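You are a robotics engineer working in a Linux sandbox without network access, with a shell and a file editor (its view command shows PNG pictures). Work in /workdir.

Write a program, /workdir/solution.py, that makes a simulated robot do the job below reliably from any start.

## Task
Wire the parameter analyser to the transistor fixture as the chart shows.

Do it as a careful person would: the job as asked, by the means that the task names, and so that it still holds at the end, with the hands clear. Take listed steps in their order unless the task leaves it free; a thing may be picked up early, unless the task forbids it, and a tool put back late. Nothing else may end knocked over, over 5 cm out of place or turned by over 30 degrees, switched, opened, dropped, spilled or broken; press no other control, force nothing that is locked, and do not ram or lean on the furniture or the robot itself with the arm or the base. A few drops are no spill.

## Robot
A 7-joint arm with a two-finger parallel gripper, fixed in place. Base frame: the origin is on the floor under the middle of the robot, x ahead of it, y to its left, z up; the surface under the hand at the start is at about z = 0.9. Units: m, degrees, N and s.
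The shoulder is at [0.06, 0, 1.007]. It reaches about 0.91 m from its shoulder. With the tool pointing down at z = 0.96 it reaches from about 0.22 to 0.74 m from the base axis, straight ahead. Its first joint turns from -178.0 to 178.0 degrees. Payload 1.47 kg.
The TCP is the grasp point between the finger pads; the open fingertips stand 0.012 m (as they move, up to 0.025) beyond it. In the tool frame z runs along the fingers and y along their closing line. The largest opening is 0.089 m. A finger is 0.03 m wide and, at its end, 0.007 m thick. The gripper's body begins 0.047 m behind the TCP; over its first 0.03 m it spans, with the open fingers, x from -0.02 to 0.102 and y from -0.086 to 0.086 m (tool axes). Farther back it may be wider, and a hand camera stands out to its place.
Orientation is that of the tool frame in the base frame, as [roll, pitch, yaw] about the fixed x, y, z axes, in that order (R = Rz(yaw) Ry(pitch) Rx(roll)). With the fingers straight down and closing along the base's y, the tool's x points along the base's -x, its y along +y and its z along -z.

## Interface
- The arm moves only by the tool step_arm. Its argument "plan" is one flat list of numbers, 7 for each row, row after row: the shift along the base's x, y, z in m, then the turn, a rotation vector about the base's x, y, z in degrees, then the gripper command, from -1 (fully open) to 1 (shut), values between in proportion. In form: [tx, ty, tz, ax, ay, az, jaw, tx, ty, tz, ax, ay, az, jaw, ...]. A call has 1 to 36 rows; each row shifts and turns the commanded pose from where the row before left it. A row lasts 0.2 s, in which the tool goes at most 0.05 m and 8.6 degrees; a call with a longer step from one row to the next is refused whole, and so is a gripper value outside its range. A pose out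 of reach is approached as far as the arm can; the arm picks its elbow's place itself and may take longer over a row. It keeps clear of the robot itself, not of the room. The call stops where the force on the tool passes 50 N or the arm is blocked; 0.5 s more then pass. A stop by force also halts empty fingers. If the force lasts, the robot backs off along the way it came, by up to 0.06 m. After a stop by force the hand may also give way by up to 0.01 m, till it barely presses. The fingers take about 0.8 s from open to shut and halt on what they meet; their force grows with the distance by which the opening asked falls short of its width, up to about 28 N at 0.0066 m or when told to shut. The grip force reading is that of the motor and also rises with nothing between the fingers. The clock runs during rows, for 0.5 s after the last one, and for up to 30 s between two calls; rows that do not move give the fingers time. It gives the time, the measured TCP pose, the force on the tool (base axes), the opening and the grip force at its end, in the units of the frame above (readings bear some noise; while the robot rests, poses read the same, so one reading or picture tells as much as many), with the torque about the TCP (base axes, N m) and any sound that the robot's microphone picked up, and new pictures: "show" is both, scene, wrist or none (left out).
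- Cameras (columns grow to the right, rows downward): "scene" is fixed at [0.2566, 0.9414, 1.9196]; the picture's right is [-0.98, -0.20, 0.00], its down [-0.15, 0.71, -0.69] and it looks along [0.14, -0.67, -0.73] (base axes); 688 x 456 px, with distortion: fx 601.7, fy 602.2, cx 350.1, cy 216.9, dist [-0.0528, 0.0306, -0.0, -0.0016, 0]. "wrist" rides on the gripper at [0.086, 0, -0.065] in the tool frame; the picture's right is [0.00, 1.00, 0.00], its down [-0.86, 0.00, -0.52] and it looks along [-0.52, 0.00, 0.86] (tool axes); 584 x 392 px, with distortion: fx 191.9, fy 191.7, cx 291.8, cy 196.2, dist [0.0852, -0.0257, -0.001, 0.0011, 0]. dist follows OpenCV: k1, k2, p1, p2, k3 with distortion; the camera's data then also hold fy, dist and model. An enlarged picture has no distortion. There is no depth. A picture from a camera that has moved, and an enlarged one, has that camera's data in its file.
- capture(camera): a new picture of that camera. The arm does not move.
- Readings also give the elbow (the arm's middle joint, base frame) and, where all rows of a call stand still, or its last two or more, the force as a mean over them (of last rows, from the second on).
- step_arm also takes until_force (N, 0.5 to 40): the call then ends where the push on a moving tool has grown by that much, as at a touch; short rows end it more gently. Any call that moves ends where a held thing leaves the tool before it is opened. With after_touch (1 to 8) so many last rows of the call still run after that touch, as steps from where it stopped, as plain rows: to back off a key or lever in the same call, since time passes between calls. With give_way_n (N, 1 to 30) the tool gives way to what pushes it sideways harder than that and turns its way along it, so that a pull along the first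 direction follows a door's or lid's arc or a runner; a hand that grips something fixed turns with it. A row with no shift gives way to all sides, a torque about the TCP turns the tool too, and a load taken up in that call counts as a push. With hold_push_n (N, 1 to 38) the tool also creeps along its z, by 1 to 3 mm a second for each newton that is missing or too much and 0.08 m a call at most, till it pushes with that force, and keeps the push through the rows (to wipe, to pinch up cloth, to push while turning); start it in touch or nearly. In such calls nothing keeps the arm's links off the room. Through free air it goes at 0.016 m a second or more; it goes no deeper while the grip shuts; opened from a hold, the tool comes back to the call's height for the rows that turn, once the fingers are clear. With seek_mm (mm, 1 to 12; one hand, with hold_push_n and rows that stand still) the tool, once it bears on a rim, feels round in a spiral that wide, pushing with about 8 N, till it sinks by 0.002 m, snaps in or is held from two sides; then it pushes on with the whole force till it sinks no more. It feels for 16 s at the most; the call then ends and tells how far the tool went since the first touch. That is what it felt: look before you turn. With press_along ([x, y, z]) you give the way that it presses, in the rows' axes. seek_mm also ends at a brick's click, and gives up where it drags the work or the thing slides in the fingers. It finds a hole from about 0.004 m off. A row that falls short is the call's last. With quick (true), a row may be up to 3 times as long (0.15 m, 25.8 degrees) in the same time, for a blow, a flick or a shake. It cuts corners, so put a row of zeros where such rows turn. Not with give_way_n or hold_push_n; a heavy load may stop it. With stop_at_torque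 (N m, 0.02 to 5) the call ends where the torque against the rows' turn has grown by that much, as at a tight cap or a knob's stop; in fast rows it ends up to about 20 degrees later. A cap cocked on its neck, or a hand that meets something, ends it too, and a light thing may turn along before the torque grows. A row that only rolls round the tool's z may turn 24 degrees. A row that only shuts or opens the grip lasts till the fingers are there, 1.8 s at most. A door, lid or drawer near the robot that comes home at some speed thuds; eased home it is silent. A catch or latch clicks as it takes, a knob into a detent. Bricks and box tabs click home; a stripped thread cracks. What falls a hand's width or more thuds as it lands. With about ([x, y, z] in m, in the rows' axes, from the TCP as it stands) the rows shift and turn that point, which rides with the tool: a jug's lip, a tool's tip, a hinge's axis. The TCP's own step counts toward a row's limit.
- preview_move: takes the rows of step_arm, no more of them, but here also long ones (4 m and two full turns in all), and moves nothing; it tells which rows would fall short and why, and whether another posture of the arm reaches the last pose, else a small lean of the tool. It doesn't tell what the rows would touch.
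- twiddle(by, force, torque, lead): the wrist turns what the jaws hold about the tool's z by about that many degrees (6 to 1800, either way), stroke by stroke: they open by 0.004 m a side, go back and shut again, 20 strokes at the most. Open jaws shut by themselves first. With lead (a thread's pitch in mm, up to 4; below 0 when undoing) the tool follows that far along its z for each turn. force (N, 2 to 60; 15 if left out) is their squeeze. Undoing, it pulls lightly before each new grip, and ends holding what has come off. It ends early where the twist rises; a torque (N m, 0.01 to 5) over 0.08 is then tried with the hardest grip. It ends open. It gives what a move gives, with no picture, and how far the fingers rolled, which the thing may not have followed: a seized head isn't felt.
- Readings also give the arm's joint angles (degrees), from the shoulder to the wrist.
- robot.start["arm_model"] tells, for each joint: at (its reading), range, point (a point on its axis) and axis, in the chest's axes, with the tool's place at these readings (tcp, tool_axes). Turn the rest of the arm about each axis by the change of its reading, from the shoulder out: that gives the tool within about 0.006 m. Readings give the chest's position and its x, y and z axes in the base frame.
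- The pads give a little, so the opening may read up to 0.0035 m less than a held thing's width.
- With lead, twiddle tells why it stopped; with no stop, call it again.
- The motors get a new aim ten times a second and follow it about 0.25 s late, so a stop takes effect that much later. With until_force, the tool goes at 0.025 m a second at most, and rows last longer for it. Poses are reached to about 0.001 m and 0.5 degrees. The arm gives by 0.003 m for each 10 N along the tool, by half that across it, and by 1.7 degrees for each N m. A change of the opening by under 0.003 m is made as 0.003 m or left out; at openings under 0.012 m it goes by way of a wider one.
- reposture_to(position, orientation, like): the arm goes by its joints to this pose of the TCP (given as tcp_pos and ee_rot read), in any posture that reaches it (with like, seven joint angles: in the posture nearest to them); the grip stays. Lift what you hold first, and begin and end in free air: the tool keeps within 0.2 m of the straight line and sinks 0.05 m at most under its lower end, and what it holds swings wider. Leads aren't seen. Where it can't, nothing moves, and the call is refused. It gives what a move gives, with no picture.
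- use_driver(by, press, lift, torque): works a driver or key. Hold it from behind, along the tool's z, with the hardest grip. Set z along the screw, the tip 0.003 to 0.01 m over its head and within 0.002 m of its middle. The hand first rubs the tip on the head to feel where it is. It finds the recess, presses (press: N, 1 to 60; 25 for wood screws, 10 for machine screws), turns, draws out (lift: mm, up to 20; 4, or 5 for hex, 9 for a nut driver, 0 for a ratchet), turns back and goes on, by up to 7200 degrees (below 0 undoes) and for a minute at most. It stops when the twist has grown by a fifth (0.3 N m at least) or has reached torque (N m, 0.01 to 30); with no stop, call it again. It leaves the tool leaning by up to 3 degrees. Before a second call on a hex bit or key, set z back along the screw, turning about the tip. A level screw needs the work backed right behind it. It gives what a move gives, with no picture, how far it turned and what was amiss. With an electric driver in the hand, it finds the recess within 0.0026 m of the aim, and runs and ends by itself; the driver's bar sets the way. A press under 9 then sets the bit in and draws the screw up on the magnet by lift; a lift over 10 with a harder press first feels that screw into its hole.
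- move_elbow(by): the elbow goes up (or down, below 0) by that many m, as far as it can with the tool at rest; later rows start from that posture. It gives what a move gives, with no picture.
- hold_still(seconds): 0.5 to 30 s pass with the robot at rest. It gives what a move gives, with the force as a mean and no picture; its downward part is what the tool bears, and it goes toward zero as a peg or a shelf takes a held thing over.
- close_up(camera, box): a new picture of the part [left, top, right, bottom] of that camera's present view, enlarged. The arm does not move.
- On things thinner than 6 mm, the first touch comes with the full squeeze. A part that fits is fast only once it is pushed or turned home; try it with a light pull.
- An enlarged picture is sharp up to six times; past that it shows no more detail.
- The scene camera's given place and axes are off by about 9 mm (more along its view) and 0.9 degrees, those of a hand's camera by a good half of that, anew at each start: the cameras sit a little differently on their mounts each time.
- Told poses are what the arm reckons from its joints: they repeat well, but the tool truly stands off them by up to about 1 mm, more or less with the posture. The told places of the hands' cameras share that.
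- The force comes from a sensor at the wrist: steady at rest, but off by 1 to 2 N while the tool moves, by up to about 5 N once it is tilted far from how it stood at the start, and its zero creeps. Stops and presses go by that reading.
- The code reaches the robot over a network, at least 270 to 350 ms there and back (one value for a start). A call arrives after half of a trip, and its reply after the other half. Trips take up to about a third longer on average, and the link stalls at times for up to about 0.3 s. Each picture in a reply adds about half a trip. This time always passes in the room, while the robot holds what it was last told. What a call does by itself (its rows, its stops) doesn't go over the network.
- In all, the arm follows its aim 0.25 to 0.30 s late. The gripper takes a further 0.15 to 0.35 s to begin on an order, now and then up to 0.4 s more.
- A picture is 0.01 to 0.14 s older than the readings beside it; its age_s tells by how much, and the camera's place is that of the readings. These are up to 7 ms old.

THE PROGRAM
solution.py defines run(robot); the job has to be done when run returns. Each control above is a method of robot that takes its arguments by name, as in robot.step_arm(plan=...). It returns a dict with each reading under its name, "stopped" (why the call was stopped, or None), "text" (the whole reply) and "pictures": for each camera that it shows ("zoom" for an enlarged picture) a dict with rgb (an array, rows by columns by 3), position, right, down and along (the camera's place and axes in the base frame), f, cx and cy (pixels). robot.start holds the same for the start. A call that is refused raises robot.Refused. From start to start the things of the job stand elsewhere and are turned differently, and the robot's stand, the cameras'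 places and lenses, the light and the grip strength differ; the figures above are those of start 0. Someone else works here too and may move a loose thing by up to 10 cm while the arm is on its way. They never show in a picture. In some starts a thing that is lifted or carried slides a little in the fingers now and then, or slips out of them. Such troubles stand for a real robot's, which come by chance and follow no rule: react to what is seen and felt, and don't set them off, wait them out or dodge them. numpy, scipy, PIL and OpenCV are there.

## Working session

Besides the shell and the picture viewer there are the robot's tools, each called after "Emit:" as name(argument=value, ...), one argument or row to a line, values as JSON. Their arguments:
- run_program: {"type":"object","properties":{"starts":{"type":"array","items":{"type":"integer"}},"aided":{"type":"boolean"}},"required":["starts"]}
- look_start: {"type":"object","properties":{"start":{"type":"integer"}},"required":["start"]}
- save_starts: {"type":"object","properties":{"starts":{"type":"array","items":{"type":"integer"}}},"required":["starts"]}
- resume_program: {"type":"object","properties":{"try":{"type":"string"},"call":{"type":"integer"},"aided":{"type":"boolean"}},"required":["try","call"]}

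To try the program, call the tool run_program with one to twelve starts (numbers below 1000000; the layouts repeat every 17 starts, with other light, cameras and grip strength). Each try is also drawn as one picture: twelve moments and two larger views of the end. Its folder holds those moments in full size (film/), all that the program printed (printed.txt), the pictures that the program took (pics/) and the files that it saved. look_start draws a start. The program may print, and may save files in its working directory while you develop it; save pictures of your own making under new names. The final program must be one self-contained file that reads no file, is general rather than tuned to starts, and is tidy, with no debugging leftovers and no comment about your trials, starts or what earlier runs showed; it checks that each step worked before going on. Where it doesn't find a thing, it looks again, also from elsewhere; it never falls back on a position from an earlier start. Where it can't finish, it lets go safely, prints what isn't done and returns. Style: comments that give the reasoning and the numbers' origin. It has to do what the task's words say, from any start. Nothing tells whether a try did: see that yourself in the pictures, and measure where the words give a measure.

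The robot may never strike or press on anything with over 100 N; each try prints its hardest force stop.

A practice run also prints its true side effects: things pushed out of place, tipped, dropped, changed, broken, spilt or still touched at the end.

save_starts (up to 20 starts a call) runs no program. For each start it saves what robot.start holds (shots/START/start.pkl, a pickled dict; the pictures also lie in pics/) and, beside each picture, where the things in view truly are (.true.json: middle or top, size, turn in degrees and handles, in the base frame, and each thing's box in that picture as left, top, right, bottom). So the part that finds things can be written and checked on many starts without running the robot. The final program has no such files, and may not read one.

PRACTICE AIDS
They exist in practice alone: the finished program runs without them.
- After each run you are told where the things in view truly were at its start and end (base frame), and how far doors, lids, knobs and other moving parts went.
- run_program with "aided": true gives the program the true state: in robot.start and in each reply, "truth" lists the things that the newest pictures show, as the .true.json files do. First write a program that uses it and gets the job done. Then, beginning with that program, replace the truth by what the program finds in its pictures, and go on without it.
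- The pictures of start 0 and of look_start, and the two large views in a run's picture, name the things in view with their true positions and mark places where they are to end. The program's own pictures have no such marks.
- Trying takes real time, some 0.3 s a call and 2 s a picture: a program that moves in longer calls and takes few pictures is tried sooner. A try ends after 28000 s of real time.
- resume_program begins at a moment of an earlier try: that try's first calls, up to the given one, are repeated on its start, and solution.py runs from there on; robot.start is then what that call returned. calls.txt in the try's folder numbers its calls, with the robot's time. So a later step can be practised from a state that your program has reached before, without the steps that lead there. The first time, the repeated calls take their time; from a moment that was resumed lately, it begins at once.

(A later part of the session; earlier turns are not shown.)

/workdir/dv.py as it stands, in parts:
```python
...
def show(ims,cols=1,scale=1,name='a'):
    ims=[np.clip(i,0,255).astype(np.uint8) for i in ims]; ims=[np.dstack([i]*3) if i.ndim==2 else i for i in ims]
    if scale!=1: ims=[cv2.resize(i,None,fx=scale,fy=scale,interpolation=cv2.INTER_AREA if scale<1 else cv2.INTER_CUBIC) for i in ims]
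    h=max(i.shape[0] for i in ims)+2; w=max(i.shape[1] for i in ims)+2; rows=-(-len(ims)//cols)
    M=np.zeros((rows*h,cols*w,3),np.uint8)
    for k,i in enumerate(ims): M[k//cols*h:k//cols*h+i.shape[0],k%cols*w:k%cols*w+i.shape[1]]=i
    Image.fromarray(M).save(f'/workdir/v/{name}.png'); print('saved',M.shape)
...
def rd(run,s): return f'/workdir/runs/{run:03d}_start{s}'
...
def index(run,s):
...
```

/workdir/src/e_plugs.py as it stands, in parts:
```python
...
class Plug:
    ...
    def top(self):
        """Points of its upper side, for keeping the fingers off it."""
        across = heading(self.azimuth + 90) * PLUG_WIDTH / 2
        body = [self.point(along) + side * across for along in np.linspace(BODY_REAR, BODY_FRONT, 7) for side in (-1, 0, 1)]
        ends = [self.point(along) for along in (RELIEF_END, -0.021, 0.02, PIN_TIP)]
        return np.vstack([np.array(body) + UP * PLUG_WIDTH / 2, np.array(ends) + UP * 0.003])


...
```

```bash
cd /workdir; for s in 1 2 3 6; do echo "#### $s"; grep -E "=====|TROUBLE|RESULT|relocate|sweep|measured" runs/021_start$s/log.txt | sed 's/np.float64//g' | cut -c1-110 | awk '{printf "%s | ", $0} END {print ""}' | sed 's/===== /\n/g' ; done
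```

```text
#### 1

red analyser 0 | 
red fixture 2 | TROUBLE the plug did not go into the fixture: missed | 
red fixture 2 | relocate to [ 0.3475 -0.2016  0.8999] swing 46.50000000000139 failures 0 | 
red fixture 2 | 
orange analyser 1 | sweep | TROUBLE the plug did not go into the analyser: stuck | 
orange analyser 1 | TROUBLE the plug did not go into the analyser: missed | 
orange analyser 1 | measured analyser [ 0.6232  0.1304  0.9707  0.4988 -0.0023] 0.9180082082748413 | TROUBLE the plug did not go into the analyser: stuck | 
orange analyser 1 | TROUBLE the plug did not go into the analyser: missed | 
orange fixture 0 | relocate to [ 0.4526 -0.2418  0.8999] swing 0.0 failures 0 | 
orange fixture 0 | 
blue analyser 2 | 
blue fixture 3 | TROUBLE the plug did not go into the fixture: missed | 
blue fixture 3 | relocate to [ 0.3433 -0.3171  0.8999] swing 46.50000000000139 failures 0 | 
blue fixture 3 | 
green analyser 3 | 
green fixture 1 | 
yellow analyser 4 | 
yellow fixture 5 | 
black analyser 5 | measured fixture [ 0.6246 -0.2094  0.9554 -0.0039  0.0001] 0.4586326479911804 | 
black fixture 6 | measured fixture [ 0.6245 -0.2092  0.9554  0.004   0.0001] 0.4640270173549652 | 
white analyser 6 | measured fixture [ 0.6246 -0.2092  0.9554  0.0047  0.0001] 0.4329485297203064 | 
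white fixture 4 | measured fixture [ 0.6244 -0.2095  0.9554 -0.0704  0.0001] 0.44843417406082153 | measured fixture [ 0.6244 -0.2093  0.9554 -0.1086  0.0001] 0.45277509093284607 | TROUBLE the plug did not go into the fixture: hidden | 
white fixture 4 | measured fixture [ 0.6247 -0.2093  0.9554 -0.0369  0.0001] 0.4531257450580597 | 
orange analyser 1 | measured fixture [ 0.6244 -0.2093  0.9554 -0.0676  0.0001] 0.36922523379325867 | relocate to [0.4738 0.2922 0.8999] swing -17.99999999999966 failures 0 | 
orange analyser 1 | measured fixture [ 0.6246 -0.2094  0.9554 -0.0232  0.0001] 0.37553900480270386 | TROUBLE the fingers did not get hold of the lead | 
orange analyser 1 | measured fixture [ 0.6248 -0.2094  0.9554  0.0096  0.0001] 0.3808121383190155 | relocate to [0.4438 0.2696 0.8999] swing 0.0 failures 1 | 
orange analyser 1 | measured fixture [ 0.6248 -0.209   0.9554  0.0403  0.0001] 0.3587764501571655 | measured fixture [ 0.6246 -0.209   0.9554  0.002   0.0001] 0.3837970793247223 | RESULT [7, 7] | 
#### 2

red analyser 0 | 
red fixture 2 | 
orange analyser 1 | 
orange fixture 0 | 
blue analyser 2 | 
blue fixture 3 | 
green analyser 3 | 
green fixture 1 | 
yellow analyser 4 | relocate to [0.5271 0.3294 0.9012] swing 0.0 failures 0 | 
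yellow analyser 4 | 
yellow fixture 5 | relocate to [ 0.5102 -0.2419  0.9012] swing 0.0 failures 0 | 
yellow fixture 5 | 
black analyser 5 | measured fixture [ 0.6674 -0.1009  0.9568 -2.6522  0.001 ] 0.49785247445106506 | 
black fixture 6 | measured fixture [ 0.6672 -0.1006  0.9569 -2.6134  0.0009] 0.4950776994228363 | 
white analyser 6 | measured fixture [ 0.6677 -0.1008  0.9569 -2.9434  0.0009] 0.470992773771286 | relocate to [0.5339 0.4162 0.9012] swing 0.0 failures 0 | 
white analyser 6 | measured fixture [ 0.6676 -0.1008  0.9569 -2.9442  0.0009] 0.4586210250854492 | 
white fixture 4 | measured fixture [ 0.6679 -0.1009  0.9569 -2.9477  0.0009] 0.4329244792461395 | measured fixture [ 0.6682 -0.1006  0.9569 -2.9767  0.0009] 0.35731232166290283 | RESULT [7, 7] | 
#### 3

red analyser 0 | 
red fixture 2 | 
orange analyser 1 | relocate to [0.4875 0.3187 0.9005] swing 0.0 failures 0 | 
orange analyser 1 | 
orange fixture 0 | 
blue analyser 2 | 
blue fixture 3 | 
green analyser 3 | 
green fixture 1 | 
yellow analyser 4 | sweep | TROUBLE the plug did not go into the analyser: stuck | 
yellow analyser 4 | TROUBLE the fingers did not get hold of the lead | 
yellow analyser 4 | relocate to [0.4971 0.2076 0.9005] swing 0.0 failures 1 | 
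yellow analyser 4 | 
yellow fixture 5 | TROUBLE the plug did not go into the fixture: missed | 
yellow fixture 5 | relocate to [0.4635 0.3189 0.9005] swing 0.0 failures 0 | 
yellow fixture 5 | TROUBLE the fingers did not get hold of the lead | 
yellow fixture 5 | relocate to [0.3762 0.2791 0.9005] swing 0.0 failures 1 | 
black analyser 5 | 
black fixture 6 | 
white analyser 6 | 
white fixture 4 | 
yellow fixture 5 | measured fixture [ 0.6692 -0.2057  0.956  -0.8136  0.0004] 0.39801493287086487 | measured fixture [ 0.6695 -0.2053  0.956  -0.5835  0.0004] 0.3371061086654663 | RESULT [7, 7] | 
#### 6

red analyser 0 | 
red fixture 2 | relocate to [0.392  0.1513 0.9007] swing 17.99999999999261 failures 0 | 
red fixture 2 | 
orange analyser 1 | 
orange fixture 0 | 
blue analyser 2 | 
blue fixture 3 | relocate to [0.4895 0.1086 0.9007] swing 28.00000000000273 failures 0 | 
blue fixture 3 | 
green analyser 3 | relocate to [0.0662 0.5677 0.9007] swing 0.0 failures 0 | 
green analyser 3 | 
green fixture 1 | sweep | TROUBLE the plug did not go into the fixture: hidden | 
green fixture 1 | 
yellow analyser 4 | relocate to [0.1659 0.5717 0.9007] swing 0.0 failures 0 | 
yellow analyser 4 | 
yellow fixture 5 | relocate to [0.567  0.1541 0.9007] swing 0.0 failures 0 | 
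yellow fixture 5 | 
black analyser 5 | measured fixture [ 0.5864  0.3475  0.9562 44.4726  0.0007] 0.4729430377483368 | 
black fixture 6 | measured fixture [ 0.5865  0.3474  0.9562 44.4563  0.0007] 0.47634679079055786 | 
white analyser 6 | measured fixture [ 0.5861  0.3475  0.9562 44.4379  0.0007] 0.403462290763855 | 
white fixture 4 | measured fixture [ 0.5862  0.3477  0.9562 44.4229  0.0007] 0.4212237596511841 | measured fixture [ 0.5861  0.3478  0.9562 44.4196  0.0007] 0.4126867651939392 | TROUBLE the plug did not go into the fixture: hidden | 
white fixture 4 | measured fixture [ 0.5862  0.3479  0.9562 44.4329  0.0007] 0.41199252009391785 | measured fixture [ 0.5861  0.3476  0.9562 44.453   0.0007] 0.30286210775375366 | RESULT [7, 7] | 
```

```bash
cd /workdir && for s in 1 6; do echo "#### $s"; grep -n -iE "stopped|force on|passed|blocked" runs/021_start$s/log.txt | grep -v "touch" | cut -c1-260 | head; done; head -5 runs/021_start6/calls.txt; cat runs/021_start6/printed.txt | tail
```

```text
#### 1
34:   . 26 step 52.3 [0.3312, 0.2264, 0.9274] F [-0.8, -0.3, 0.9] w 0.0227 q [15, -34, 5, 165, 74, 46, -113] stopped in row 10: the force on the tool changed by as much  
45:   . 33 step 65.4 [0.6021, 0.2518, 1.0166] F [0.0, -0.2, 1.1] w 0.0128 q [-6, 10, 43, 109, -54, 50, -93] stopped in row 5: the force on the tool changed by as much a 
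52:   . 39 step 72.5 [0.6062, 0.2496, 1.0163] F [1.3, -0.2, 0.9] w 0.0128 q [-6, 11, 42, 108, -54, 50, -94] stopped in row 5: the force on the tool changed by as much a 
83:   . 63 step 110.7 [0.3765, -0.2145, 0.9293] F [0.7, 0.1, 0.7] w 0.0259 q [8, -10, -16, 143, -57, 69, 129] stopped in row 9: the force on the tool changed by as much a 
97:   . 73 step 127.3 [0.5982, -0.1808, 1.0063] F [-0.2, -0.5, 0.8] w 0.0134 q [33, 2, -59, 120, 50, 39, 99] stopped in row 4: the force on the tool changed by as much a 
104:   . 79 step 134.3 [0.6019, -0.1808, 1.0062] F [0.0, -0.4, 1.0] w 0.0134 q [32, 3, -58, 119, 51, 40, 99] stopped in row 4: the force on the tool changed by as much a 
110:   . 84 step 140.0 [0.5958, -0.182, 1.0062] F [0.0, -0.7, 0.7] w 0.0134 q [32, 1, -58, 120, 49, 38, 100] stopped in row 4: the force on the tool changed by as much a 
116:   . 89 step 146.0 [0.6046, -0.1793, 1.006] F [0.1, -0.4, 1.1] w 0.0134 q [31, 4, -58, 118, 52, 40, 98] stopped in row 4: the force on the tool changed by as much a 
123:   . 95 step 152.9 [0.5932, -0.1832, 1.0065] F [0.0, -0.8, 0.7] w 0.0134 q [31, 1, -57, 120, 48, 39, 100] stopped in row 4: the force on the tool changed by as much a 
130:   . 101 step 159.5 [0.607, -0.1779, 1.0061] F [-0.5, -0.5, 1.0] w 0.0131 q [30, 4, -56, 118, 51, 40, 99] stopped in row 3: the force on the tool changed by as much a 
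#### 6
36:   . 28 step 57.2 [0.0099, 0.5498, 0.9279] F [0.2, -0.5, 0.8] w 0.0223 q [62, 6, 25, 128, 76, 34, -112] stopped in row 9: the force on the tool changed by as much a 
47:   . 35 step 70.6 [0.2489, 0.6765, 1.0162] F [0.5, 0.0, -0.3] w 0.0131 q [70, 31, 18, 78, -51, 60, -98] stopped in row 6: the force on the tool changed by as much a 
77:   . 57 step 110.9 [0.4233, 0.138, 0.9343] F [-0.3, -0.1, 0.7] w 0.0301 q [75, -61, -69, 155, -51, 37, -51] stopped in row 10: the force on the tool changed by as much  
84:   . 62 step 119.5 [0.3869, 0.1385, 0.9367] F [-0.2, -0.5, 0.4] w 0.0131 q [76, -72, -69, 154, -45, 50, -70] stopped in row 9: the force on the tool changed by as much a 
101:   . 73 step 141.3 [0.383, 0.1655, 0.9279] F [-0.5, 0.1, 0.9] w 0.022 q [37, -3, 16, 135, -44, 77, 136] stopped in row 9: the force on the tool changed by as much a 
112:   . 80 step 154.4 [0.5497, 0.3556, 0.998] F [0.3, 0.0, -1.3] w 0.0131 q [40, 6, -8, 116, 46, 29, 112] stopped in row 6: the force on the tool changed by as much a 
141:   . 102 step 191.3 [0.1736, 0.5568, 0.9277] F [-0.3, -0.6, 1.1] w 0.022 q [54, 17, 9, 111, 58, 57, -116] stopped in row 10: the force on the tool changed by as much  
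152:   . 109 step 204.9 [0.2752, 0.6495, 1.0161] F [-0.1, -0.1, 0.6] w 0.0131 q [73, 25, 7, 86, -46, 52, -101] stopped in row 6: the force on the tool changed by as much a 
181:   . 131 step 241.6 [0.5592, 0.1834, 0.9281] F [-0.1, -0.2, 0.9] w 0.022 q [36, 17, 2, 110, -54, 70, 123] stopped in row 10: the force on the tool changed by as much  
192:   . 138 step 254.8 [0.4961, 0.4102, 0.9973] F [1.4, 0.6, -1.9] w 0.0131 q [38, 4, 3, 121, 40, 22, 123] stopped in row 6: the force on the tool changed by as much a 
1 1.7 s step_arm
2 4.9 s reposture_to
3 5.2 s capture
4 7.7 s reposture_to
5 8.1 s capture
```

```bash
cd /workdir && for s in 1 6; do echo "#### $s"; grep -n "stopped" runs/021_start$s/log.txt | grep -v "changed by as much" | cut -c1-260 | head; done
```

```text
#### 1
260:   . 196 step 317.1 [0.6011, 0.214, 0.9987] F [-1.5, -0.7, 3.3] w 0.0128 q [16, 4, 13, 117, -54, 39, -92] stopped in row 1: the force on the tool passed its limit at  stops so far: 1, the hardest at 85 N 
283:   . 218 step 341.2 [0.6022, 0.2136, 0.9987] F [-1.5, -1.8, 1.6] w 0.0128 q [15, 4, 13, 117, -53, 40, -93] stopped in row 1: the force on the tool passed its limit at  stops so far: 2, the hardest at 85 N 
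#### 6
311:   . 224 step 399.9 [0.5745, 0.3258, 0.984] F [-1.0, -1.2, 1.1] w 0.0131 q [32, 8, -4, 116, 52, 30, 102] stopped in row 1: the force on the tool passed its limit at  stops so far: 1, the hardest at 101 N 
```

View /workdir/runs/021_start6/film.png

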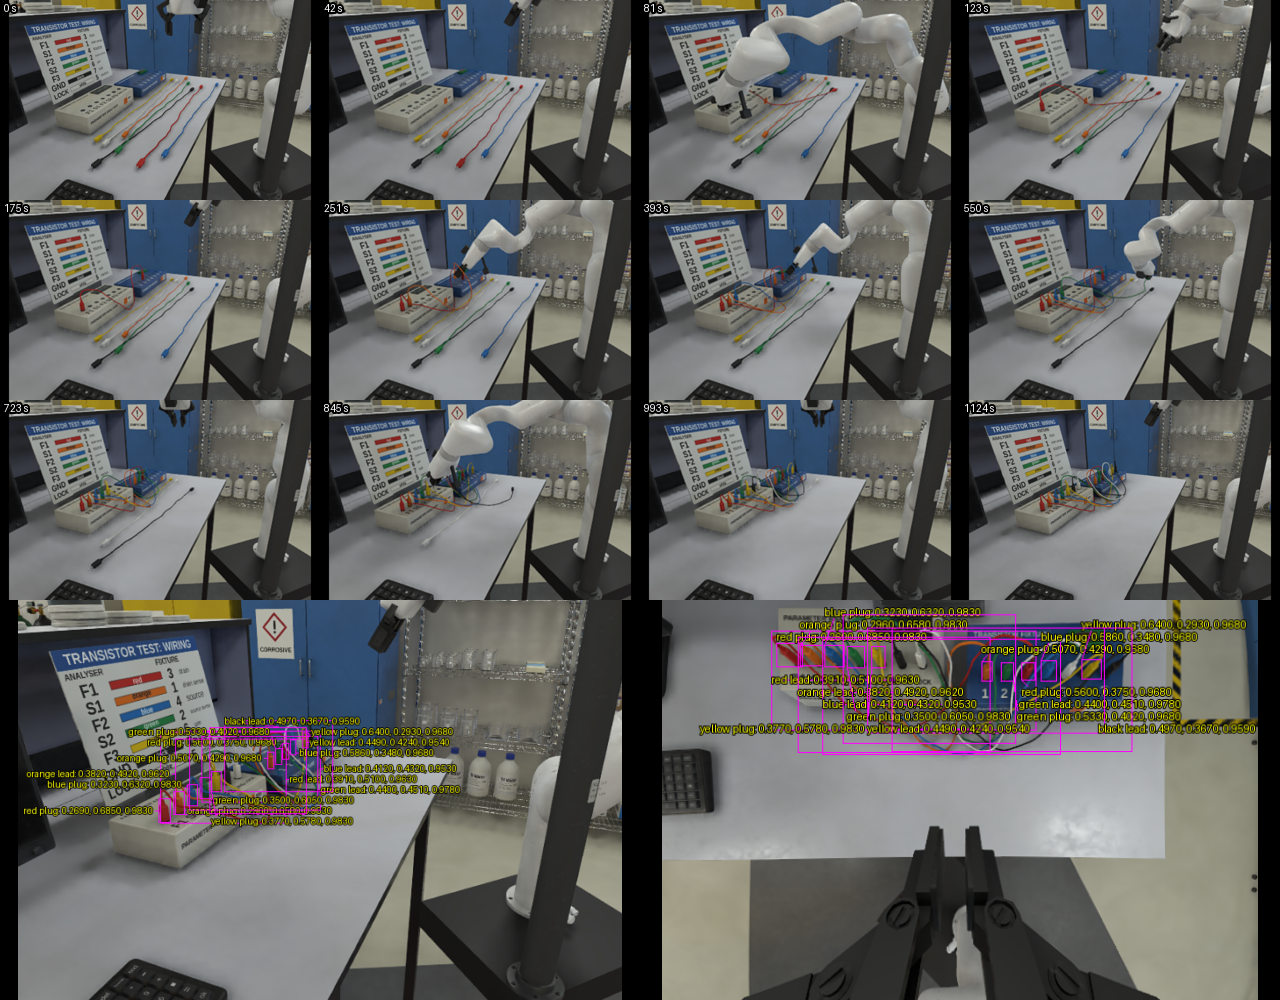

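```bash
cd /workdir && sed -n 296,318p runs/021_start6/log.txt | cut -c1-200; echo; sed -n 243,290p runs/021_start1/log.txt | cut -c1-200
```

```text
   . 209 step 382.8 [0.5754, 0.3284, 1.0105] F [0.1, 0.0, 0.1] w 0.0131 q [33, 7, -5, 113, 45, 33, 110]  
   . 210 step 384.8 [0.5754, 0.3279, 1.0005] F [-0.2, -0.4, 0.4] w 0.0131 q [33, 7, -5, 114, 46, 32, 108] stopped in row 6: the force on the tool changed by as much a 
   . 211 step 385.9 [0.5756, 0.328, 1.0007] F [-1.3, -0.9, 3.9] w 0.0131 q [33, 7, -5, 114, 47, 32, 108]  
   . 212 step 386.9 [0.5756, 0.3278, 1.0006] F [-3.0, -1.8, 7.2] w 0.0131 q [33, 7, -5, 114, 47, 32, 107]  
   . 213 step 388.0 [0.575, 0.327, 0.9963] F [-0.1, -1.0, 4.8] w 0.0131 q [33, 8, -5, 114, 48, 32, 107]  
   . 214 step 389.1 [0.575, 0.3269, 0.9962] F [-1.7, -1.6, 8.0] w 0.0131 q [33, 8, -5, 114, 48, 32, 106]  
   . 215 step 390.1 [0.575, 0.3268, 0.996] F [-1.2, -0.3, 11.1] w 0.0131 q [32, 8, -5, 115, 48, 31, 106]  
   . 216 step 391.2 [0.575, 0.3267, 0.9959] F [-2.7, -1.1, 14.5] w 0.0131 q [32, 8, -5, 115, 49, 31, 106]  
   . 217 step 392.2 [0.5749, 0.3267, 0.9958] F [-2.4, -1.4, 17.4] w 0.0131 q [32, 7, -5, 115, 50, 31, 105]  
   . 218 step 393.3 [0.575, 0.3267, 0.9957] F [-2.4, -0.6, 20.4] w 0.0131 q [32, 7, -4, 115, 50, 31, 104]  
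   . 219 step 394.4 [0.575, 0.3266, 0.9956] F [-2.4, -1.1, 23.5] w 0.0131 q [32, 7, -4, 115, 51, 30, 104]  
   . 220 step 395.4 [0.5749, 0.3266, 0.9954] F [-2.1, -0.1, 26.4] w 0.0131 q [32, 7, -4, 115, 52, 30, 103]  
   . 221 step 396.5 [0.5749, 0.3266, 0.9952] F [-1.9, -0.7, 29.5] w 0.0131 q [32, 7, -4, 116, 53, 29, 102]  
   . 222 step 397.6 [0.575, 0.3267, 0.9952] F [-2.9, -1.2, 31.9] w 0.0131 q [32, 7, -4, 116, 53, 29, 101]  
   . 223 step 398.6 [0.5747, 0.3265, 0.9945] F [-1.2, -0.2, 34.3] w 0.0131 q [32, 7, -4, 116, 54, 29, 101]  
   . 224 step 399.9 [0.5745, 0.3258, 0.984] F [-1.0, -1.2, 1.1] w 0.0131 q [32, 8, -4, 116, 52, 30, 102] stopped in row 1: the force on the tool passed its limit at  stops so far: 1, the hardest at 10
   . 225 step 401.0 [0.5745, 0.3258, 0.984] F [-1.5, -1.4, 4.2] w 0.0131 q [32, 8, -4, 116, 53, 29, 102]  stops so far: 1, the hardest at 101 N 
   . 226 step 402.1 [0.5745, 0.3257, 0.9839] F [-2.6, -1.7, 7.7] w 0.0128 q [32, 8, -4, 116, 53, 29, 101]  stops so far: 1, the hardest at 101 N 
   . 227 step 403.1 [0.5745, 0.3257, 0.9839] F [-0.2, -0.1, 10.7] w 0.0128 q [32, 8, -4, 116, 53, 29, 101]  stops so far: 1, the hardest at 101 N 
   . 228 step 404.1 [0.5744, 0.3256, 0.9839] F [-1.9, -1.4, 15.0] w 0.0128 q [32, 8, -4, 116, 53, 29, 101]  stops so far: 1, the hardest at 101 N 
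push  touch 1.0005 -0.2:3.8(2) -0.1:7.1(4) 4.2:4.7(1) 4.3:7.9(2) 4.5:11.0(1) 4.6:14.4(3) 4.7:17.3(3) 4.8:20.3(3) 4.9:23.4(3) 5.1:26.3(2) 5.3:29.4(2) 5.3:31.8(3) 6.0:34.2(1) 16.5:1.0(2) 16.5:4.1(2) 16.
   . 229 step 405.2 [0.5744, 0.3257, 0.9839] F [2.3, 1.7, 6.7] w 0.0128 q [32, 8, -4, 116, 53, 29, 101]  stops so far: 1, the hardest at 101 N 
   . 230 step 406.3 [0.5743, 0.3257, 0.9839] F [1.8, 0.5, 4.2] w 0.0128 q [32, 8, -4, 116, 53, 29, 101]  stops so far: 1, the hardest at 101 N 

   . 179 step 298.4 [0.6037, 0.2141, 1.0238] F [0.0, -0.5, 0.9] w 0.0131 q [15, 4, 14, 113, -46, 44, -101]  
   . 180 step 300.2 [0.6042, 0.2134, 1.0161] F [1.1, -0.4, -0.9] w 0.0131 q [15, 4, 14, 114, -47, 43, -99] stopped in row 5: the force on the tool changed by as much a 
   . 181 step 301.2 [0.604, 0.2135, 1.0165] F [0.0, -1.1, 2.9] w 0.0131 q [15, 4, 14, 114, -47, 43, -99]  
   . 182 step 302.3 [0.6041, 0.2135, 1.0158] F [-1.2, -2.0, 5.9] w 0.0131 q [15, 4, 14, 114, -48, 43, -98]  
   . 183 step 303.3 [0.6043, 0.2135, 1.0148] F [-2.2, -2.1, 8.3] w 0.0131 q [15, 4, 14, 114, -48, 43, -98]  
   . 184 step 304.3 [0.6039, 0.2135, 1.0117] F [0.4, -1.3, 7.3] w 0.0131 q [15, 4, 14, 115, -49, 42, -97]  
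   . 185 step 305.4 [0.6038, 0.2135, 1.0113] F [-2.0, -1.7, 10.6] w 0.0131 q [15, 4, 14, 115, -49, 42, -97]  
   . 186 step 306.4 [0.6036, 0.2135, 1.0104] F [-0.5, -1.1, 12.8] w 0.0131 q [15, 4, 14, 115, -50, 42, -96]  
   . 187 step 307.4 [0.6037, 0.2135, 1.0099] F [-2.9, -1.6, 16.1] w 0.0131 q [15, 4, 14, 115, -50, 42, -96]  
   . 188 step 308.5 [0.6033, 0.2135, 1.0095] F [-1.9, -2.3, 18.5] w 0.0131 q [15, 4, 14, 115, -50, 41, -96]  
   . 189 step 309.5 [0.6031, 0.2134, 1.0088] F [-1.6, -1.5, 21.4] w 0.0131 q [15, 4, 13, 116, -51, 41, -95]  
   . 190 step 310.6 [0.6026, 0.2135, 1.0077] F [-2.4, -1.9, 23.2] w 0.0131 q [15, 4, 13, 116, -51, 41, -95]  
   . 191 step 311.6 [0.6025, 0.2136, 1.0072] F [-2.5, -1.4, 26.2] w 0.0128 q [15, 4, 13, 116, -52, 40, -94]  
   . 192 step 312.6 [0.6026, 0.2136, 1.0072] F [-1.7, -1.9, 29.3] w 0.0128 q [15, 4, 13, 116, -52, 40, -93]  
   . 193 step 313.7 [0.6023, 0.2137, 1.0063] F [-1.1, -1.2, 32.1] w 0.0131 q [15, 4, 13, 117, -53, 40, -93]  
   . 194 step 314.7 [0.6023, 0.2138, 1.0061] F [-2.5, -2.0, 34.9] w 0.0131 q [16, 4, 13, 117, -53, 40, -92]  
   . 195 step 315.8 [0.6023, 0.2137, 1.0055] F [-2.1, -1.8, 37.5] w 0.0131 q [16, 4, 13, 117, -54, 40, -92]  
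   . 196 step 317.1 [0.6011, 0.214, 0.9987] F [-1.5, -0.7, 3.3] w 0.0128 q [16, 4, 13, 117, -54, 39, -92] stopped in row 1: the force on the tool passed its limit at  stops so far: 1, the hardest at 8
   . 197 step 318.1 [0.6011, 0.2141, 0.9987] F [-3.3, -1.7, 7.2] w 0.0128 q [16, 4, 13, 117, -54, 39, -91]  stops so far: 1, the hardest at 85 N 
   . 198 step 319.2 [0.601, 0.2141, 0.9987] F [-1.8, -2.4, 10.8] w 0.0128 q [16, 4, 13, 118, -55, 39, -91]  stops so far: 1, the hardest at 85 N 
push  touch 1.0161 -0.4:2.0(1) 0.3:5.0(2) 1.3:7.4(3) 4.4:6.4(1) 4.8:9.7(2) 5.7:11.9(1) 6.2:15.2(3) 6.6:17.6(3) 7.3:20.5(2) 8.4:22.3(3) 8.9:25.3(3) 8.9:28.4(2) 9.8:31.2(1) 10.0:34.0(3) 10.6:36.6(2) 17.
   . 199 step 320.2 [0.6011, 0.214, 0.9988] F [1.1, -0.1, 5.0] w 0.0128 q [16, 4, 13, 118, -54, 39, -91]  stops so far: 1, the hardest at 85 N 
   . 200 step 321.3 [0.6011, 0.214, 0.9988] F [1.3, 0.1, 3.4] w 0.0128 q [15, 4, 13, 118, -54, 39, -91]  stops so far: 1, the hardest at 85 N 
   . 201 close_up wrist
   . 202 step 323.2 [0.6009, 0.214, 0.9988] F [1.0, 0.6, 3.8] w 0.0208 q [15, 4, 13, 118, -54, 39, -91]  stops so far: 1, the hardest at 85 N 
   . 203 step 324.6 [0.6043, 0.2144, 1.0056] F [-0.6, -0.9, 0.0] w 0.0208 q [15, 5, 14, 115, -48, 42, -98]  stops so far: 1, the hardest at 85 N 
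   . 204 step 326.2 [0.6044, 0.2142, 1.0058] F [0.2, -0.7, 0.4] w 0.0131 q [15, 5, 14, 115, -48, 42, -98]  stops so far: 1, the hardest at 85 N 
   . 205 step 327.5 [0.6044, 0.2142, 1.0058] F [0.2, -0.5, 0.6] w 0.0131 q [15, 5, 14, 115, -48, 42, -98] stopped in row 3: the force on the tool changed by as much a stops so far: 1, the hardest at 8
   . 206 step 328.6 [0.6043, 0.2142, 1.0058] F [-1.3, -1.4, 4.4] w 0.0131 q [15, 5, 14, 115, -49, 42, -98]  stops so far: 1, the hardest at 85 N 
   . 207 step 329.6 [0.6041, 0.2142, 1.0057] F [-2.8, -2.1, 8.0] w 0.0131 q [15, 5, 14, 115, -49, 42, -97]  stops so far: 1, the hardest at 85 N 
   . 208 step 330.6 [0.6038, 0.2141, 1.0055] F [-0.5, -2.1, 10.6] w 0.0131 q [15, 5, 13, 115, -50, 41, -96]  stops so far: 1, the hardest at 85 N 
   . 209 step 331.7 [0.6038, 0.2141, 1.0055] F [-3.8, -2.5, 15.1] w 0.0131 q [15, 5, 13, 115, -50, 41, -96]  stops so far: 1, the hardest at 85 N 
   . 210 step 332.7 [0.6037, 0.2137, 1.0051] F [-2.2, -2.3, 17.7] w 0.0131 q [15, 5, 13, 116, -50, 41, -96]  stops so far: 1, the hardest at 85 N 
   . 211 step 333.8 [0.6035, 0.2137, 1.005] F [-2.7, -2.8, 21.4] w 0.0131 q [15, 5, 13, 116, -51, 41, -95]  stops so far: 1, the hardest at 85 N 
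   . 212 step 334.8 [0.6034, 0.2137, 1.0049] F [-2.6, -2.3, 24.7] w 0.0131 q [15, 4, 13, 116, -51, 40, -95]  stops so far: 1, the hardest at 85 N 
   . 213 step 335.9 [0.6032, 0.2137, 1.0048] F [-1.3, -2.8, 26.6] w 0.0131 q [15, 4, 13, 116, -52, 40, -94]  stops so far: 1, the hardest at 85 N 
   . 214 step 336.9 [0.603, 0.2138, 1.0046] F [-1.0, -2.2, 29.7] w 0.0131 q [15, 4, 13, 116, -52, 40, -94]  stops so far: 1, the hardest at 85 N 
   . 215 step 337.9 [0.6031, 0.2137, 1.0041] F [-1.1, -2.0, 32.8] w 0.0131 q [15, 4, 13, 117, -53, 40, -93]  stops so far: 1, the hardest at 85 N 
   . 216 step 338.9 [0.6032, 0.2137, 1.0037] F [-2.7, -2.2, 35.7] w 0.0131 q [15, 4, 13, 117, -54, 39, -92]  stops so far: 1, the hardest at 85 N 
   . 217 step 339.9 [0.6031, 0.2137, 1.0034] F [-1.6, -2.5, 37.9] w 0.0131 q [16, 4, 13, 117, -54, 39, -92]  stops so far: 1, the hardest at 85 N 
   . 218 step 341.2 [0.6022, 0.2136, 0.9987] F [-1.5, -1.8, 1.6] w 0.0128 q [15, 4, 13, 117, -53, 40, -93] stopped in row 1: the force on the tool passed its limit at  stops so far: 2, the hardest at 
   . 219 step 342.2 [0.6021, 0.2136, 0.9986] F [-1.0, -1.5, 5.0] w 0.0128 q [15, 4, 13, 117, -53, 39, -92]  stops so far: 2, the hardest at 85 N 
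   . 220 step 343.3 [0.602, 0.2136, 0.9985] F [-2.3, -2.3, 8.6] w 0.0128 q [16, 4, 13, 117, -54, 39, -92]  stops so far: 2, the hardest at 85 N 
   . 221 step 344.4 [0.6019, 0.2136, 0.9985] F [-0.7, -1.6, 11.8] w 0.0128 q [16, 4, 13, 117, -54, 39, -92]  stops so far: 2, the hardest at 85 N 
   . 222 step 345.4 [0.6019, 0.2136, 0.9985] F [-1.3, -2.1, 15.5] w 0.0131 q [16, 4, 13, 117, -55, 39, -91]  stops so far: 2, the hardest at 85 N 
   . 223 step 346.4 [0.6018, 0.2136, 0.9985] F [-2.8, -2.0, 19.4] w 0.0131 q [16, 4, 13, 118, -55, 39, -91]  stops so far: 2, the hardest at 85 N 
push  touch 1.0058 0.0:3.5(2) 0.1:7.1(3) 0.3:9.7(2) 0.3:14.2(4) 0.7:16.8(3) 0.8:20.5(4) 0.9:23.8(3) 1.0:25.7(3) 1.2:28.8(2) 1.7:31.9(2) 2.1:34.8(3) 2.4:37.0(3) 7.1:0.7(2) 7.2:4.1(1) 7.3:7.7(3) 7.3:10.
   . 224 close_up wrist
```

```bash
cd /workdir && for s in 1 2 3 6; do echo "#### $s"; grep -E "^(=====|push|hover|tip|take|width)" runs/021_start$s/log.txt | sed 's/np.float64//g' | awk '/^=====/{printf "\n%s %s:", $2,$3; next} /^take/{printf " [az %s t%s r%s o%s]", $(NF-6),$(NF-4),$(NF-2),substr($NF,1,5); next} /^width/{printf " w%s",$2; next} /^tip/{printf " tip%.1f/%.1f",$3,$5; next} /^hover/{printf " hov %s %s %s", $3,$5,$6; next} /^push/{ if ($2=="snap") printf " SNAP(%s)", $NF; else printf " x(%s)", $NF}'; echo; done | cut -c1-250
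```

```text
#### 1

red analyser: [az 80 t50 r0 o0.023] w0.0131 tip0.0/0.0 hov 0.99 1.0 -0.2 x(0.3:12.1(3)) SNAP(16.3:21.9(2))
red fixture: [az -104 t50 r0 o0.026] w0.0134 tip8.8/53.3 hov 0.71 0.2 -0.2 x(0.4:13.0(3)) x(0.3:9.2(2)) x(0.3:9.7(3)) x(0.4:13.4(3)) x(0.5:13.3(4)) x(0.4:13.4(3)) x(0.3:9.2(4))
red fixture: [az 39 t50 r0 o0.022] w0.0128
red fixture: [az -83 t50 r0 o0.022] w0.0128 tip0.0/0.0 hov 0.73 -0.2 -0.3 SNAP(11.9:9.6(2))
orange analyser: [az 62 t50 r0 o0.034] w0.0131 tip-0.0/0.0 hov 0.93 0.3 0.1 x(17.4:9.9(3)) x(7.3:18.5(3))
orange analyser: [az 66 t50 r0 o0.023] w0.0131 tip0.0/0.0 hov 0.94 0.5 -0.2 x(0.2:10.1(3)) x(0.4:10.2(1)) x(0.6:9.6(2)) x(0.3:11.0(3)) x(0.3:10.8(3)) x(0.4:11.2(2)) x(0.4:11.4(3))
orange analyser: [az 63 t50 r0 o0.027] w0.0128 tip0.0/0.0 hov 0.93 0.2 -0.3 x(0.3:10.4(3)) x(0.4:11.3(2)) x(18.1:43.5(3)) x(8.0:42.6(2))
orange analyser: [az 64 t50 r0 o0.023] w0.0131 tip-0.0/0.0 hov 0.93 -0.5 0.1 x(0.8:10.3(4)) x(0.3:10.7(3)) x(1.5:9.1(1)) x(0.4:10.4(2)) x(0.3:10.9(3)) x(0.4:10.7(3)) x(0.0:10.8(3))
orange fixture: [az -90 t30 r15 o0.019] w0.0134
orange fixture: [az -97 t50 r0 o0.022] w0.0131 tip-0.0/0.0 hov 0.81 0.1 -0.1 SNAP(10.2:10.9(1))
blue analyser: [az 89 t50 r0 o0.022] w0.0128 tip-0.0/0.0 hov 0.6 -1.1 0.1 SNAP(9.5:15.2(1))
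blue fixture: [az -128 t50 r0 o0.022] w0.0131 tip-0.0/0.0 hov 0.77 0.9 -0.3 x(0.3:10.0(3)) x(0.0:10.4(4)) x(0.2:9.7(3)) x(0.2:10.2(3)) x(0.2:9.8(3)) x(0.2:10.2(3)) x(0.2:10.5(3))
blue fixture: [az 39 t50 r0 o0.022] w0.0128
blue fixture: [az -123 t50 r0 o0.022] w0.0128 tip-0.0/0.0 hov 0.78 0.9 -0.2 SNAP(10.0:15.2(2))
green analyser: [az 84 t50 r0 o0.022] w0.0131 tip0.0/0.0 hov 0.94 -0.6 0.2 SNAP(12.3:11.7(2))
green fixture: [az -75 t50 r0 o0.022] w0.0128 tip-0.0/0.0 hov 0.62 0.5 0.2 SNAP(10.9:11.6(1))
yellow analyser: [az 83 t50 r0 o0.023] w0.0131 tip0.0/0.0 hov 0.96 -0.9 0.0 SNAP(13.6:15.5(1))
yellow fixture: [az -68 t50 r0 o0.03] w0.0131 tip0.0/0.0 hov 0.93 -0.1 -0.2 SNAP(11.5:13.0(1))
black analyser: [az 83 t50 r0 o0.022] w0.0131 tip0.0/0.0 hov 0.77 -0.9 -0.3 SNAP(11.8:14.5(1))
black fixture: [az -81 t50 r0 o0.022] w0.0131 tip-0.0/0.0 hov 0.91 0.1 0.1 SNAP(13.0:10.6(3))
white analyser: [az 92 t50 r0 o0.022] w0.0128 tip-0.0/0.0 hov 0.66 -1.4 1.3 SNAP(12.6:15.5(2))
white fixture: [az -94 t50 r0 o0.022] w0.0131 tip-0.0/0.0 hov 0.37 0.1 -0.9
white fixture: [az -87 t50 r0 o0.022] w0.0131 tip0.0/0.0 hov 0.79 0.2 0.1 SNAP(13.5:36.0(2))
orange analyser: [az 113 t15 r0 o0.022] w0.0131
orange analyser: [az 95 t50 r0 o0.022] w0.0173
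orange analyser: [az 50 t0 r0 o0.013] w0.0029
orange analyser: [az 53 t50 r0 o0.022] w0.0131 tip0.0/0.0 hov 0.93 0.2 0.0 x(13.1:43.1(5)) SNAP(1.5:18.2(3))
#### 2

red analyser: [az 90 t50 r0 o0.022] w0.0132 tip-0.0/0.0 hov 0.99 -0.4 -0.0 SNAP(10.3:13.6(1))
red fixture: [az -113 t50 r0 o0.022] w0.0132 tip0.0/0.0 hov 0.93 -0.8 0.1 SNAP(10.7:12.1(2))
orange analyser: [az 91 t50 r0 o0.022] w0.0128 tip-0.0/0.0 hov 0.98 -1.2 -0.0 SNAP(11.5:15.3(2))
orange fixture: [az -108 t50 r0 o0.022] w0.0128 tip0.0/0.0 hov 0.89 -1.0 0.6 SNAP(11.8:11.0(2))
blue analyser: [az 90 t50 r0 o0.022] w0.0128 tip-0.0/0.0 hov 0.97 -0.5 -0.1 SNAP(11.6:9.8(1))
blue fixture: [az -125 t50 r0 o0.022] w0.0128 tip0.0/0.0 hov 0.87 -0.2 0.1 SNAP(12.9:12.7(1))
green analyser: [az 97 t50 r0 o0.022] w0.0132 tip-0.0/0.0 hov 0.96 -0.7 0.1 SNAP(10.8:10.5(1))
green fixture: [az -62 t50 r0 o0.022] w0.0128 tip0.0/0.0 hov 0.65 -1.2 -1.5 SNAP(12.8:15.6(1))
yellow analyser: [az 93 t15 r-10 o0.022] w0.0136
yellow analyser: [az 101 t50 r0 o0.026] w0.0132 tip-0.0/0.0 hov 0.95 -0.6 -0.0 SNAP(11.1:16.0(1))
yellow fixture: [az -92 t15 r0 o0.022] w0.0132
yellow fixture: [az -100 t50 r0 o0.022] w0.0128 tip0.0/0.0 hov 0.96 -0.2 0.2 SNAP(9.7:14.9(2))
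black analyser: [az 94 t50 r0 o0.022] w0.0128 tip-0.0/0.0 hov 0.82 -1.4 -0.1 SNAP(9.7:13.7(2))
black fixture: [az -79 t50 r0 o0.022] w0.0132 tip0.0/0.0 hov 0.95 -0.3 0.2 SNAP(9.9:9.9(2))
white analyser: [az 77 t30 r0 o0.026] w0.0132
white analyser: [az 65 t50 r0 o0.022] w0.0132 tip-0.0/0.0 hov 0.96 -1.0 0.0 SNAP(10.1:13.5(1))
white fixture: [az -85 t50 r0 o0.031] w0.0132 tip0.0/0.0 hov 0.94 -0.7 0.2 SNAP(20.8:27.0(1))
#### 3

red analyser: [az 93 t50 r0 o0.022] w0.0127 tip0.0/0.0 hov 0.98 0.7 -0.7 SNAP(10.8:13.4(1))
red fixture: [az -113 t50 r0 o0.022] w0.0132 tip-0.0/0.0 hov 0.9 -0.5 -0.8 SNAP(12.7:10.4(1))
orange analyser: [az 83 t15 r0 o0.022] w0.0127
orange analyser: [az 104 t50 r0 o0.022] w0.0127 tip0.0/0.0 hov 0.97 0.5 -1.0 SNAP(9.2:13.3(1))
orange fixture: [az -100 t50 r0 o0.022] w0.0127 tip-0.0/0.0 hov 0.91 0.0 -0.6 SNAP(9.6:11.6(2))
blue analyser: [az 90 t50 r0 o0.022] w0.0127 tip0.0/0.0 hov 0.96 -0.3 -0.9 SNAP(13.3:19.3(2))
blue fixture: [az -125 t50 r0 o0.022] w0.0132 tip-0.0/0.0 hov 0.91 -0.2 -0.6 SNAP(10.3:13.8(0))
green analyser: [az 91 t50 r0 o0.022] w0.0127 tip0.0/0.0 hov 0.96 -0.2 -0.7 SNAP(10.4:11.5(1))
green fixture: [az -89 t50 r0 o0.022] w0.0127 tip-0.0/0.0 hov 0.82 -0.2 -0.9 SNAP(12.2:17.9(2))
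yellow analyser: [az 100 t50 r0 o0.026] w0.0127 tip0.0/0.0 hov 0.57 2.2 -2.0 x(2.3:-24.0(10))
yellow analyser: [az -32 t50 r0 o0.022] w0.018
yellow analyser: [az -87 t0 r0 o0.013] w0.0031
yellow analyser: [az -63 t50 r0 o0.03] w0.0132 tip-0.0/0.0 hov 0.81 -0.1 -0.6 SNAP(11.0:15.7(1))
yellow fixture: [az -66 t50 r0 o0.022] w0.0132 tip0.0/0.0 hov 0.94 -0.1 -0.8 x(0.2:11.0(1)) x(0.2:10.9(3)) x(0.2:11.8(2)) x(0.1:11.4(2)) x(0.1:11.4(3)) x(0.1:11.3(2)) x(0.1:11.6(3))
yellow fixture: [az -55 t30 r0 o0.022] w0.0185
yellow fixture: [az -35 t50 r0 o0.022] w0.0185
yellow fixture: [az 87 t0 r0 o0.013] w0.0031
black analyser: [az -85 t50 r0 o0.022] w0.0132 tip0.0/0.0 hov 0.95 -1.3 -1.2 SNAP(10.7:12.5(1))
black fixture: [az 90 t50 r0 o0.022] w0.0132 tip8.1/52.2 hov 0.98 0.0 -1.0 SNAP(11.4:14.7(1))
white analyser: [az -183 t50 r0 o0.026] w0.0132 tip-0.0/0.0 hov 0.82 -1.6 -1.2 SNAP(17.4:22.9(2))
white fixture: [az -98 t50 r0 o0.034] w0.0132 tip-0.0/0.0 hov 0.93 0.2 -0.7 SNAP(12.1:9.5(1))
yellow fixture: [az 154 t50 r0 o0.022] w0.0132 tip-0.0/0.0 hov 0.97 -0.1 -1.0 SNAP(10.8:10.9(0))
#### 6

red analyser: [az 136 t50 r0 o0.022] w0.0131 tip-0.0/0.0 hov 0.97 -2.6 1.0 SNAP(12.9:14.3(1))
red fixture: [az 92 t30 r-20 o0.03] w0.0131
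red fixture: [az -61 t50 r0 o0.022] w0.0128 tip0.0/0.0 hov 0.96 -0.9 0.8 SNAP(10.8:16.2(1))
orange analyser: [az 143 t50 r0 o0.022] w0.0131 tip-0.0/0.0 hov 0.97 -1.4 0.7 SNAP(13.2:13.6(2))
orange fixture: [az -57 t50 r0 o0.022] w0.0131 tip-0.0/0.0 hov 0.89 -0.6 0.7 SNAP(10.2:12.5(0))
blue analyser: [az 132 t50 r0 o0.022] w0.0128 tip-0.0/0.0 hov 0.96 -2.0 0.9 SNAP(11.4:12.1(1))
blue fixture: [az -78 t30 r0 o0.022] w0.0128
blue fixture: [az -51 t50 r0 o0.022] w0.0131 tip0.0/0.0 hov 0.94 -0.4 0.8 x(16.6:14.9(2)) SNAP(3.6:12.6(3))
green analyser: [az 346 t50 r15 o0.034] w0.014
green analyser: [az 158 t50 r0 o0.022] w0.0131 tip0.0/0.0 hov 0.96 -1.9 1.0 SNAP(12.6:11.5(1))
green fixture: [az -48 t50 r0 o0.022] w0.0131 tip0.0/0.0 hov 0.33 1.3 7.1
green fixture: [az -78 t50 r0 o0.022] w0.0131 tip0.0/0.0 hov 0.62 -0.8 1.9 SNAP(12.1:16.8(1))
yellow analyser: [az 133 t15 r-10 o0.022] w0.0137
yellow analyser: [az 152 t50 r0 o0.03] w0.0131 tip-0.0/0.0 hov 0.95 -1.9 0.9 SNAP(14.2:14.3(1))
yellow fixture: [az -44 t15 r10 o0.019] w0.0131
yellow fixture: [az -58 t50 r0 o0.022] w0.0131 tip0.0/0.0 hov 0.97 -0.9 0.7 SNAP(12.7:10.7(1))
black analyser: [az 129 t50 r0 o0.022] w0.0128 tip-0.0/0.0 hov 0.96 -1.6 1.1 SNAP(9.1:11.2(1))
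black fixture: [az -28 t50 r0 o0.022] w0.0128 tip0.0/0.0 hov 0.96 -0.6 0.9 SNAP(11.5:9.1(2))
white analyser: [az 135 t50 r0 o0.022] w0.0128 tip-0.0/0.0 hov 0.94 -1.5 0.9 SNAP(11.3:10.1(1))
white fixture: [az -42 t50 r0 o0.019] w0.0128 tip0.0/0.0 hov 0.29 -0.4 0.5
white fixture: [az -42 t50 r0 o0.019] w0.0128 tip0.0/0.0 hov 0.73 -0.9 -0.7 SNAP(14.8:28.3(3))
```

```bash
cd /workdir
cat > /tmp/a.py <<'E'
from dv import *
ims=[]
for s,ks in ((6,[None]),(1,[None])):
    secs=index(21,s)
    for k,(t,l,p) in enumerate(secs):
        if any('passed its limit' in x for x in l) or any('missed' in x for x in l):
            print(s,k,t,[os.path.basename(f) for f in p])
E
PYTHONPATH=. python3 /tmp/a.py
```

```text
Traceback (most recent call last):
  File "/tmp/a.py", line 1, in <module>
    from dv import *
  File "/workdir/dv.py", line 1, in <module>
    import json, glob, os, sys, pickle, numpy as np, cv2
ModuleNotFoundError: No module named 'cv2'
```

```bash
cd /workdir && python3 - <<'E'
from dv import *
L=lambda s,n: np.array(Image.open(f'{rd(21,s)}/pics/{n}.png').convert('RGB'))
show([L(6,'245_zoom'),L(6,'269_zoom'),L(1,'090_zoom'),L(1,'212_zoom'),L(1,'237_zoom'),L(1,'291_zoom'),L(1,'445_zoom'),L(1,'587_zoom'),L(1,'624_zoom')],3,0.85)
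E
```

```text
saved (1002, 1494, 3)
```

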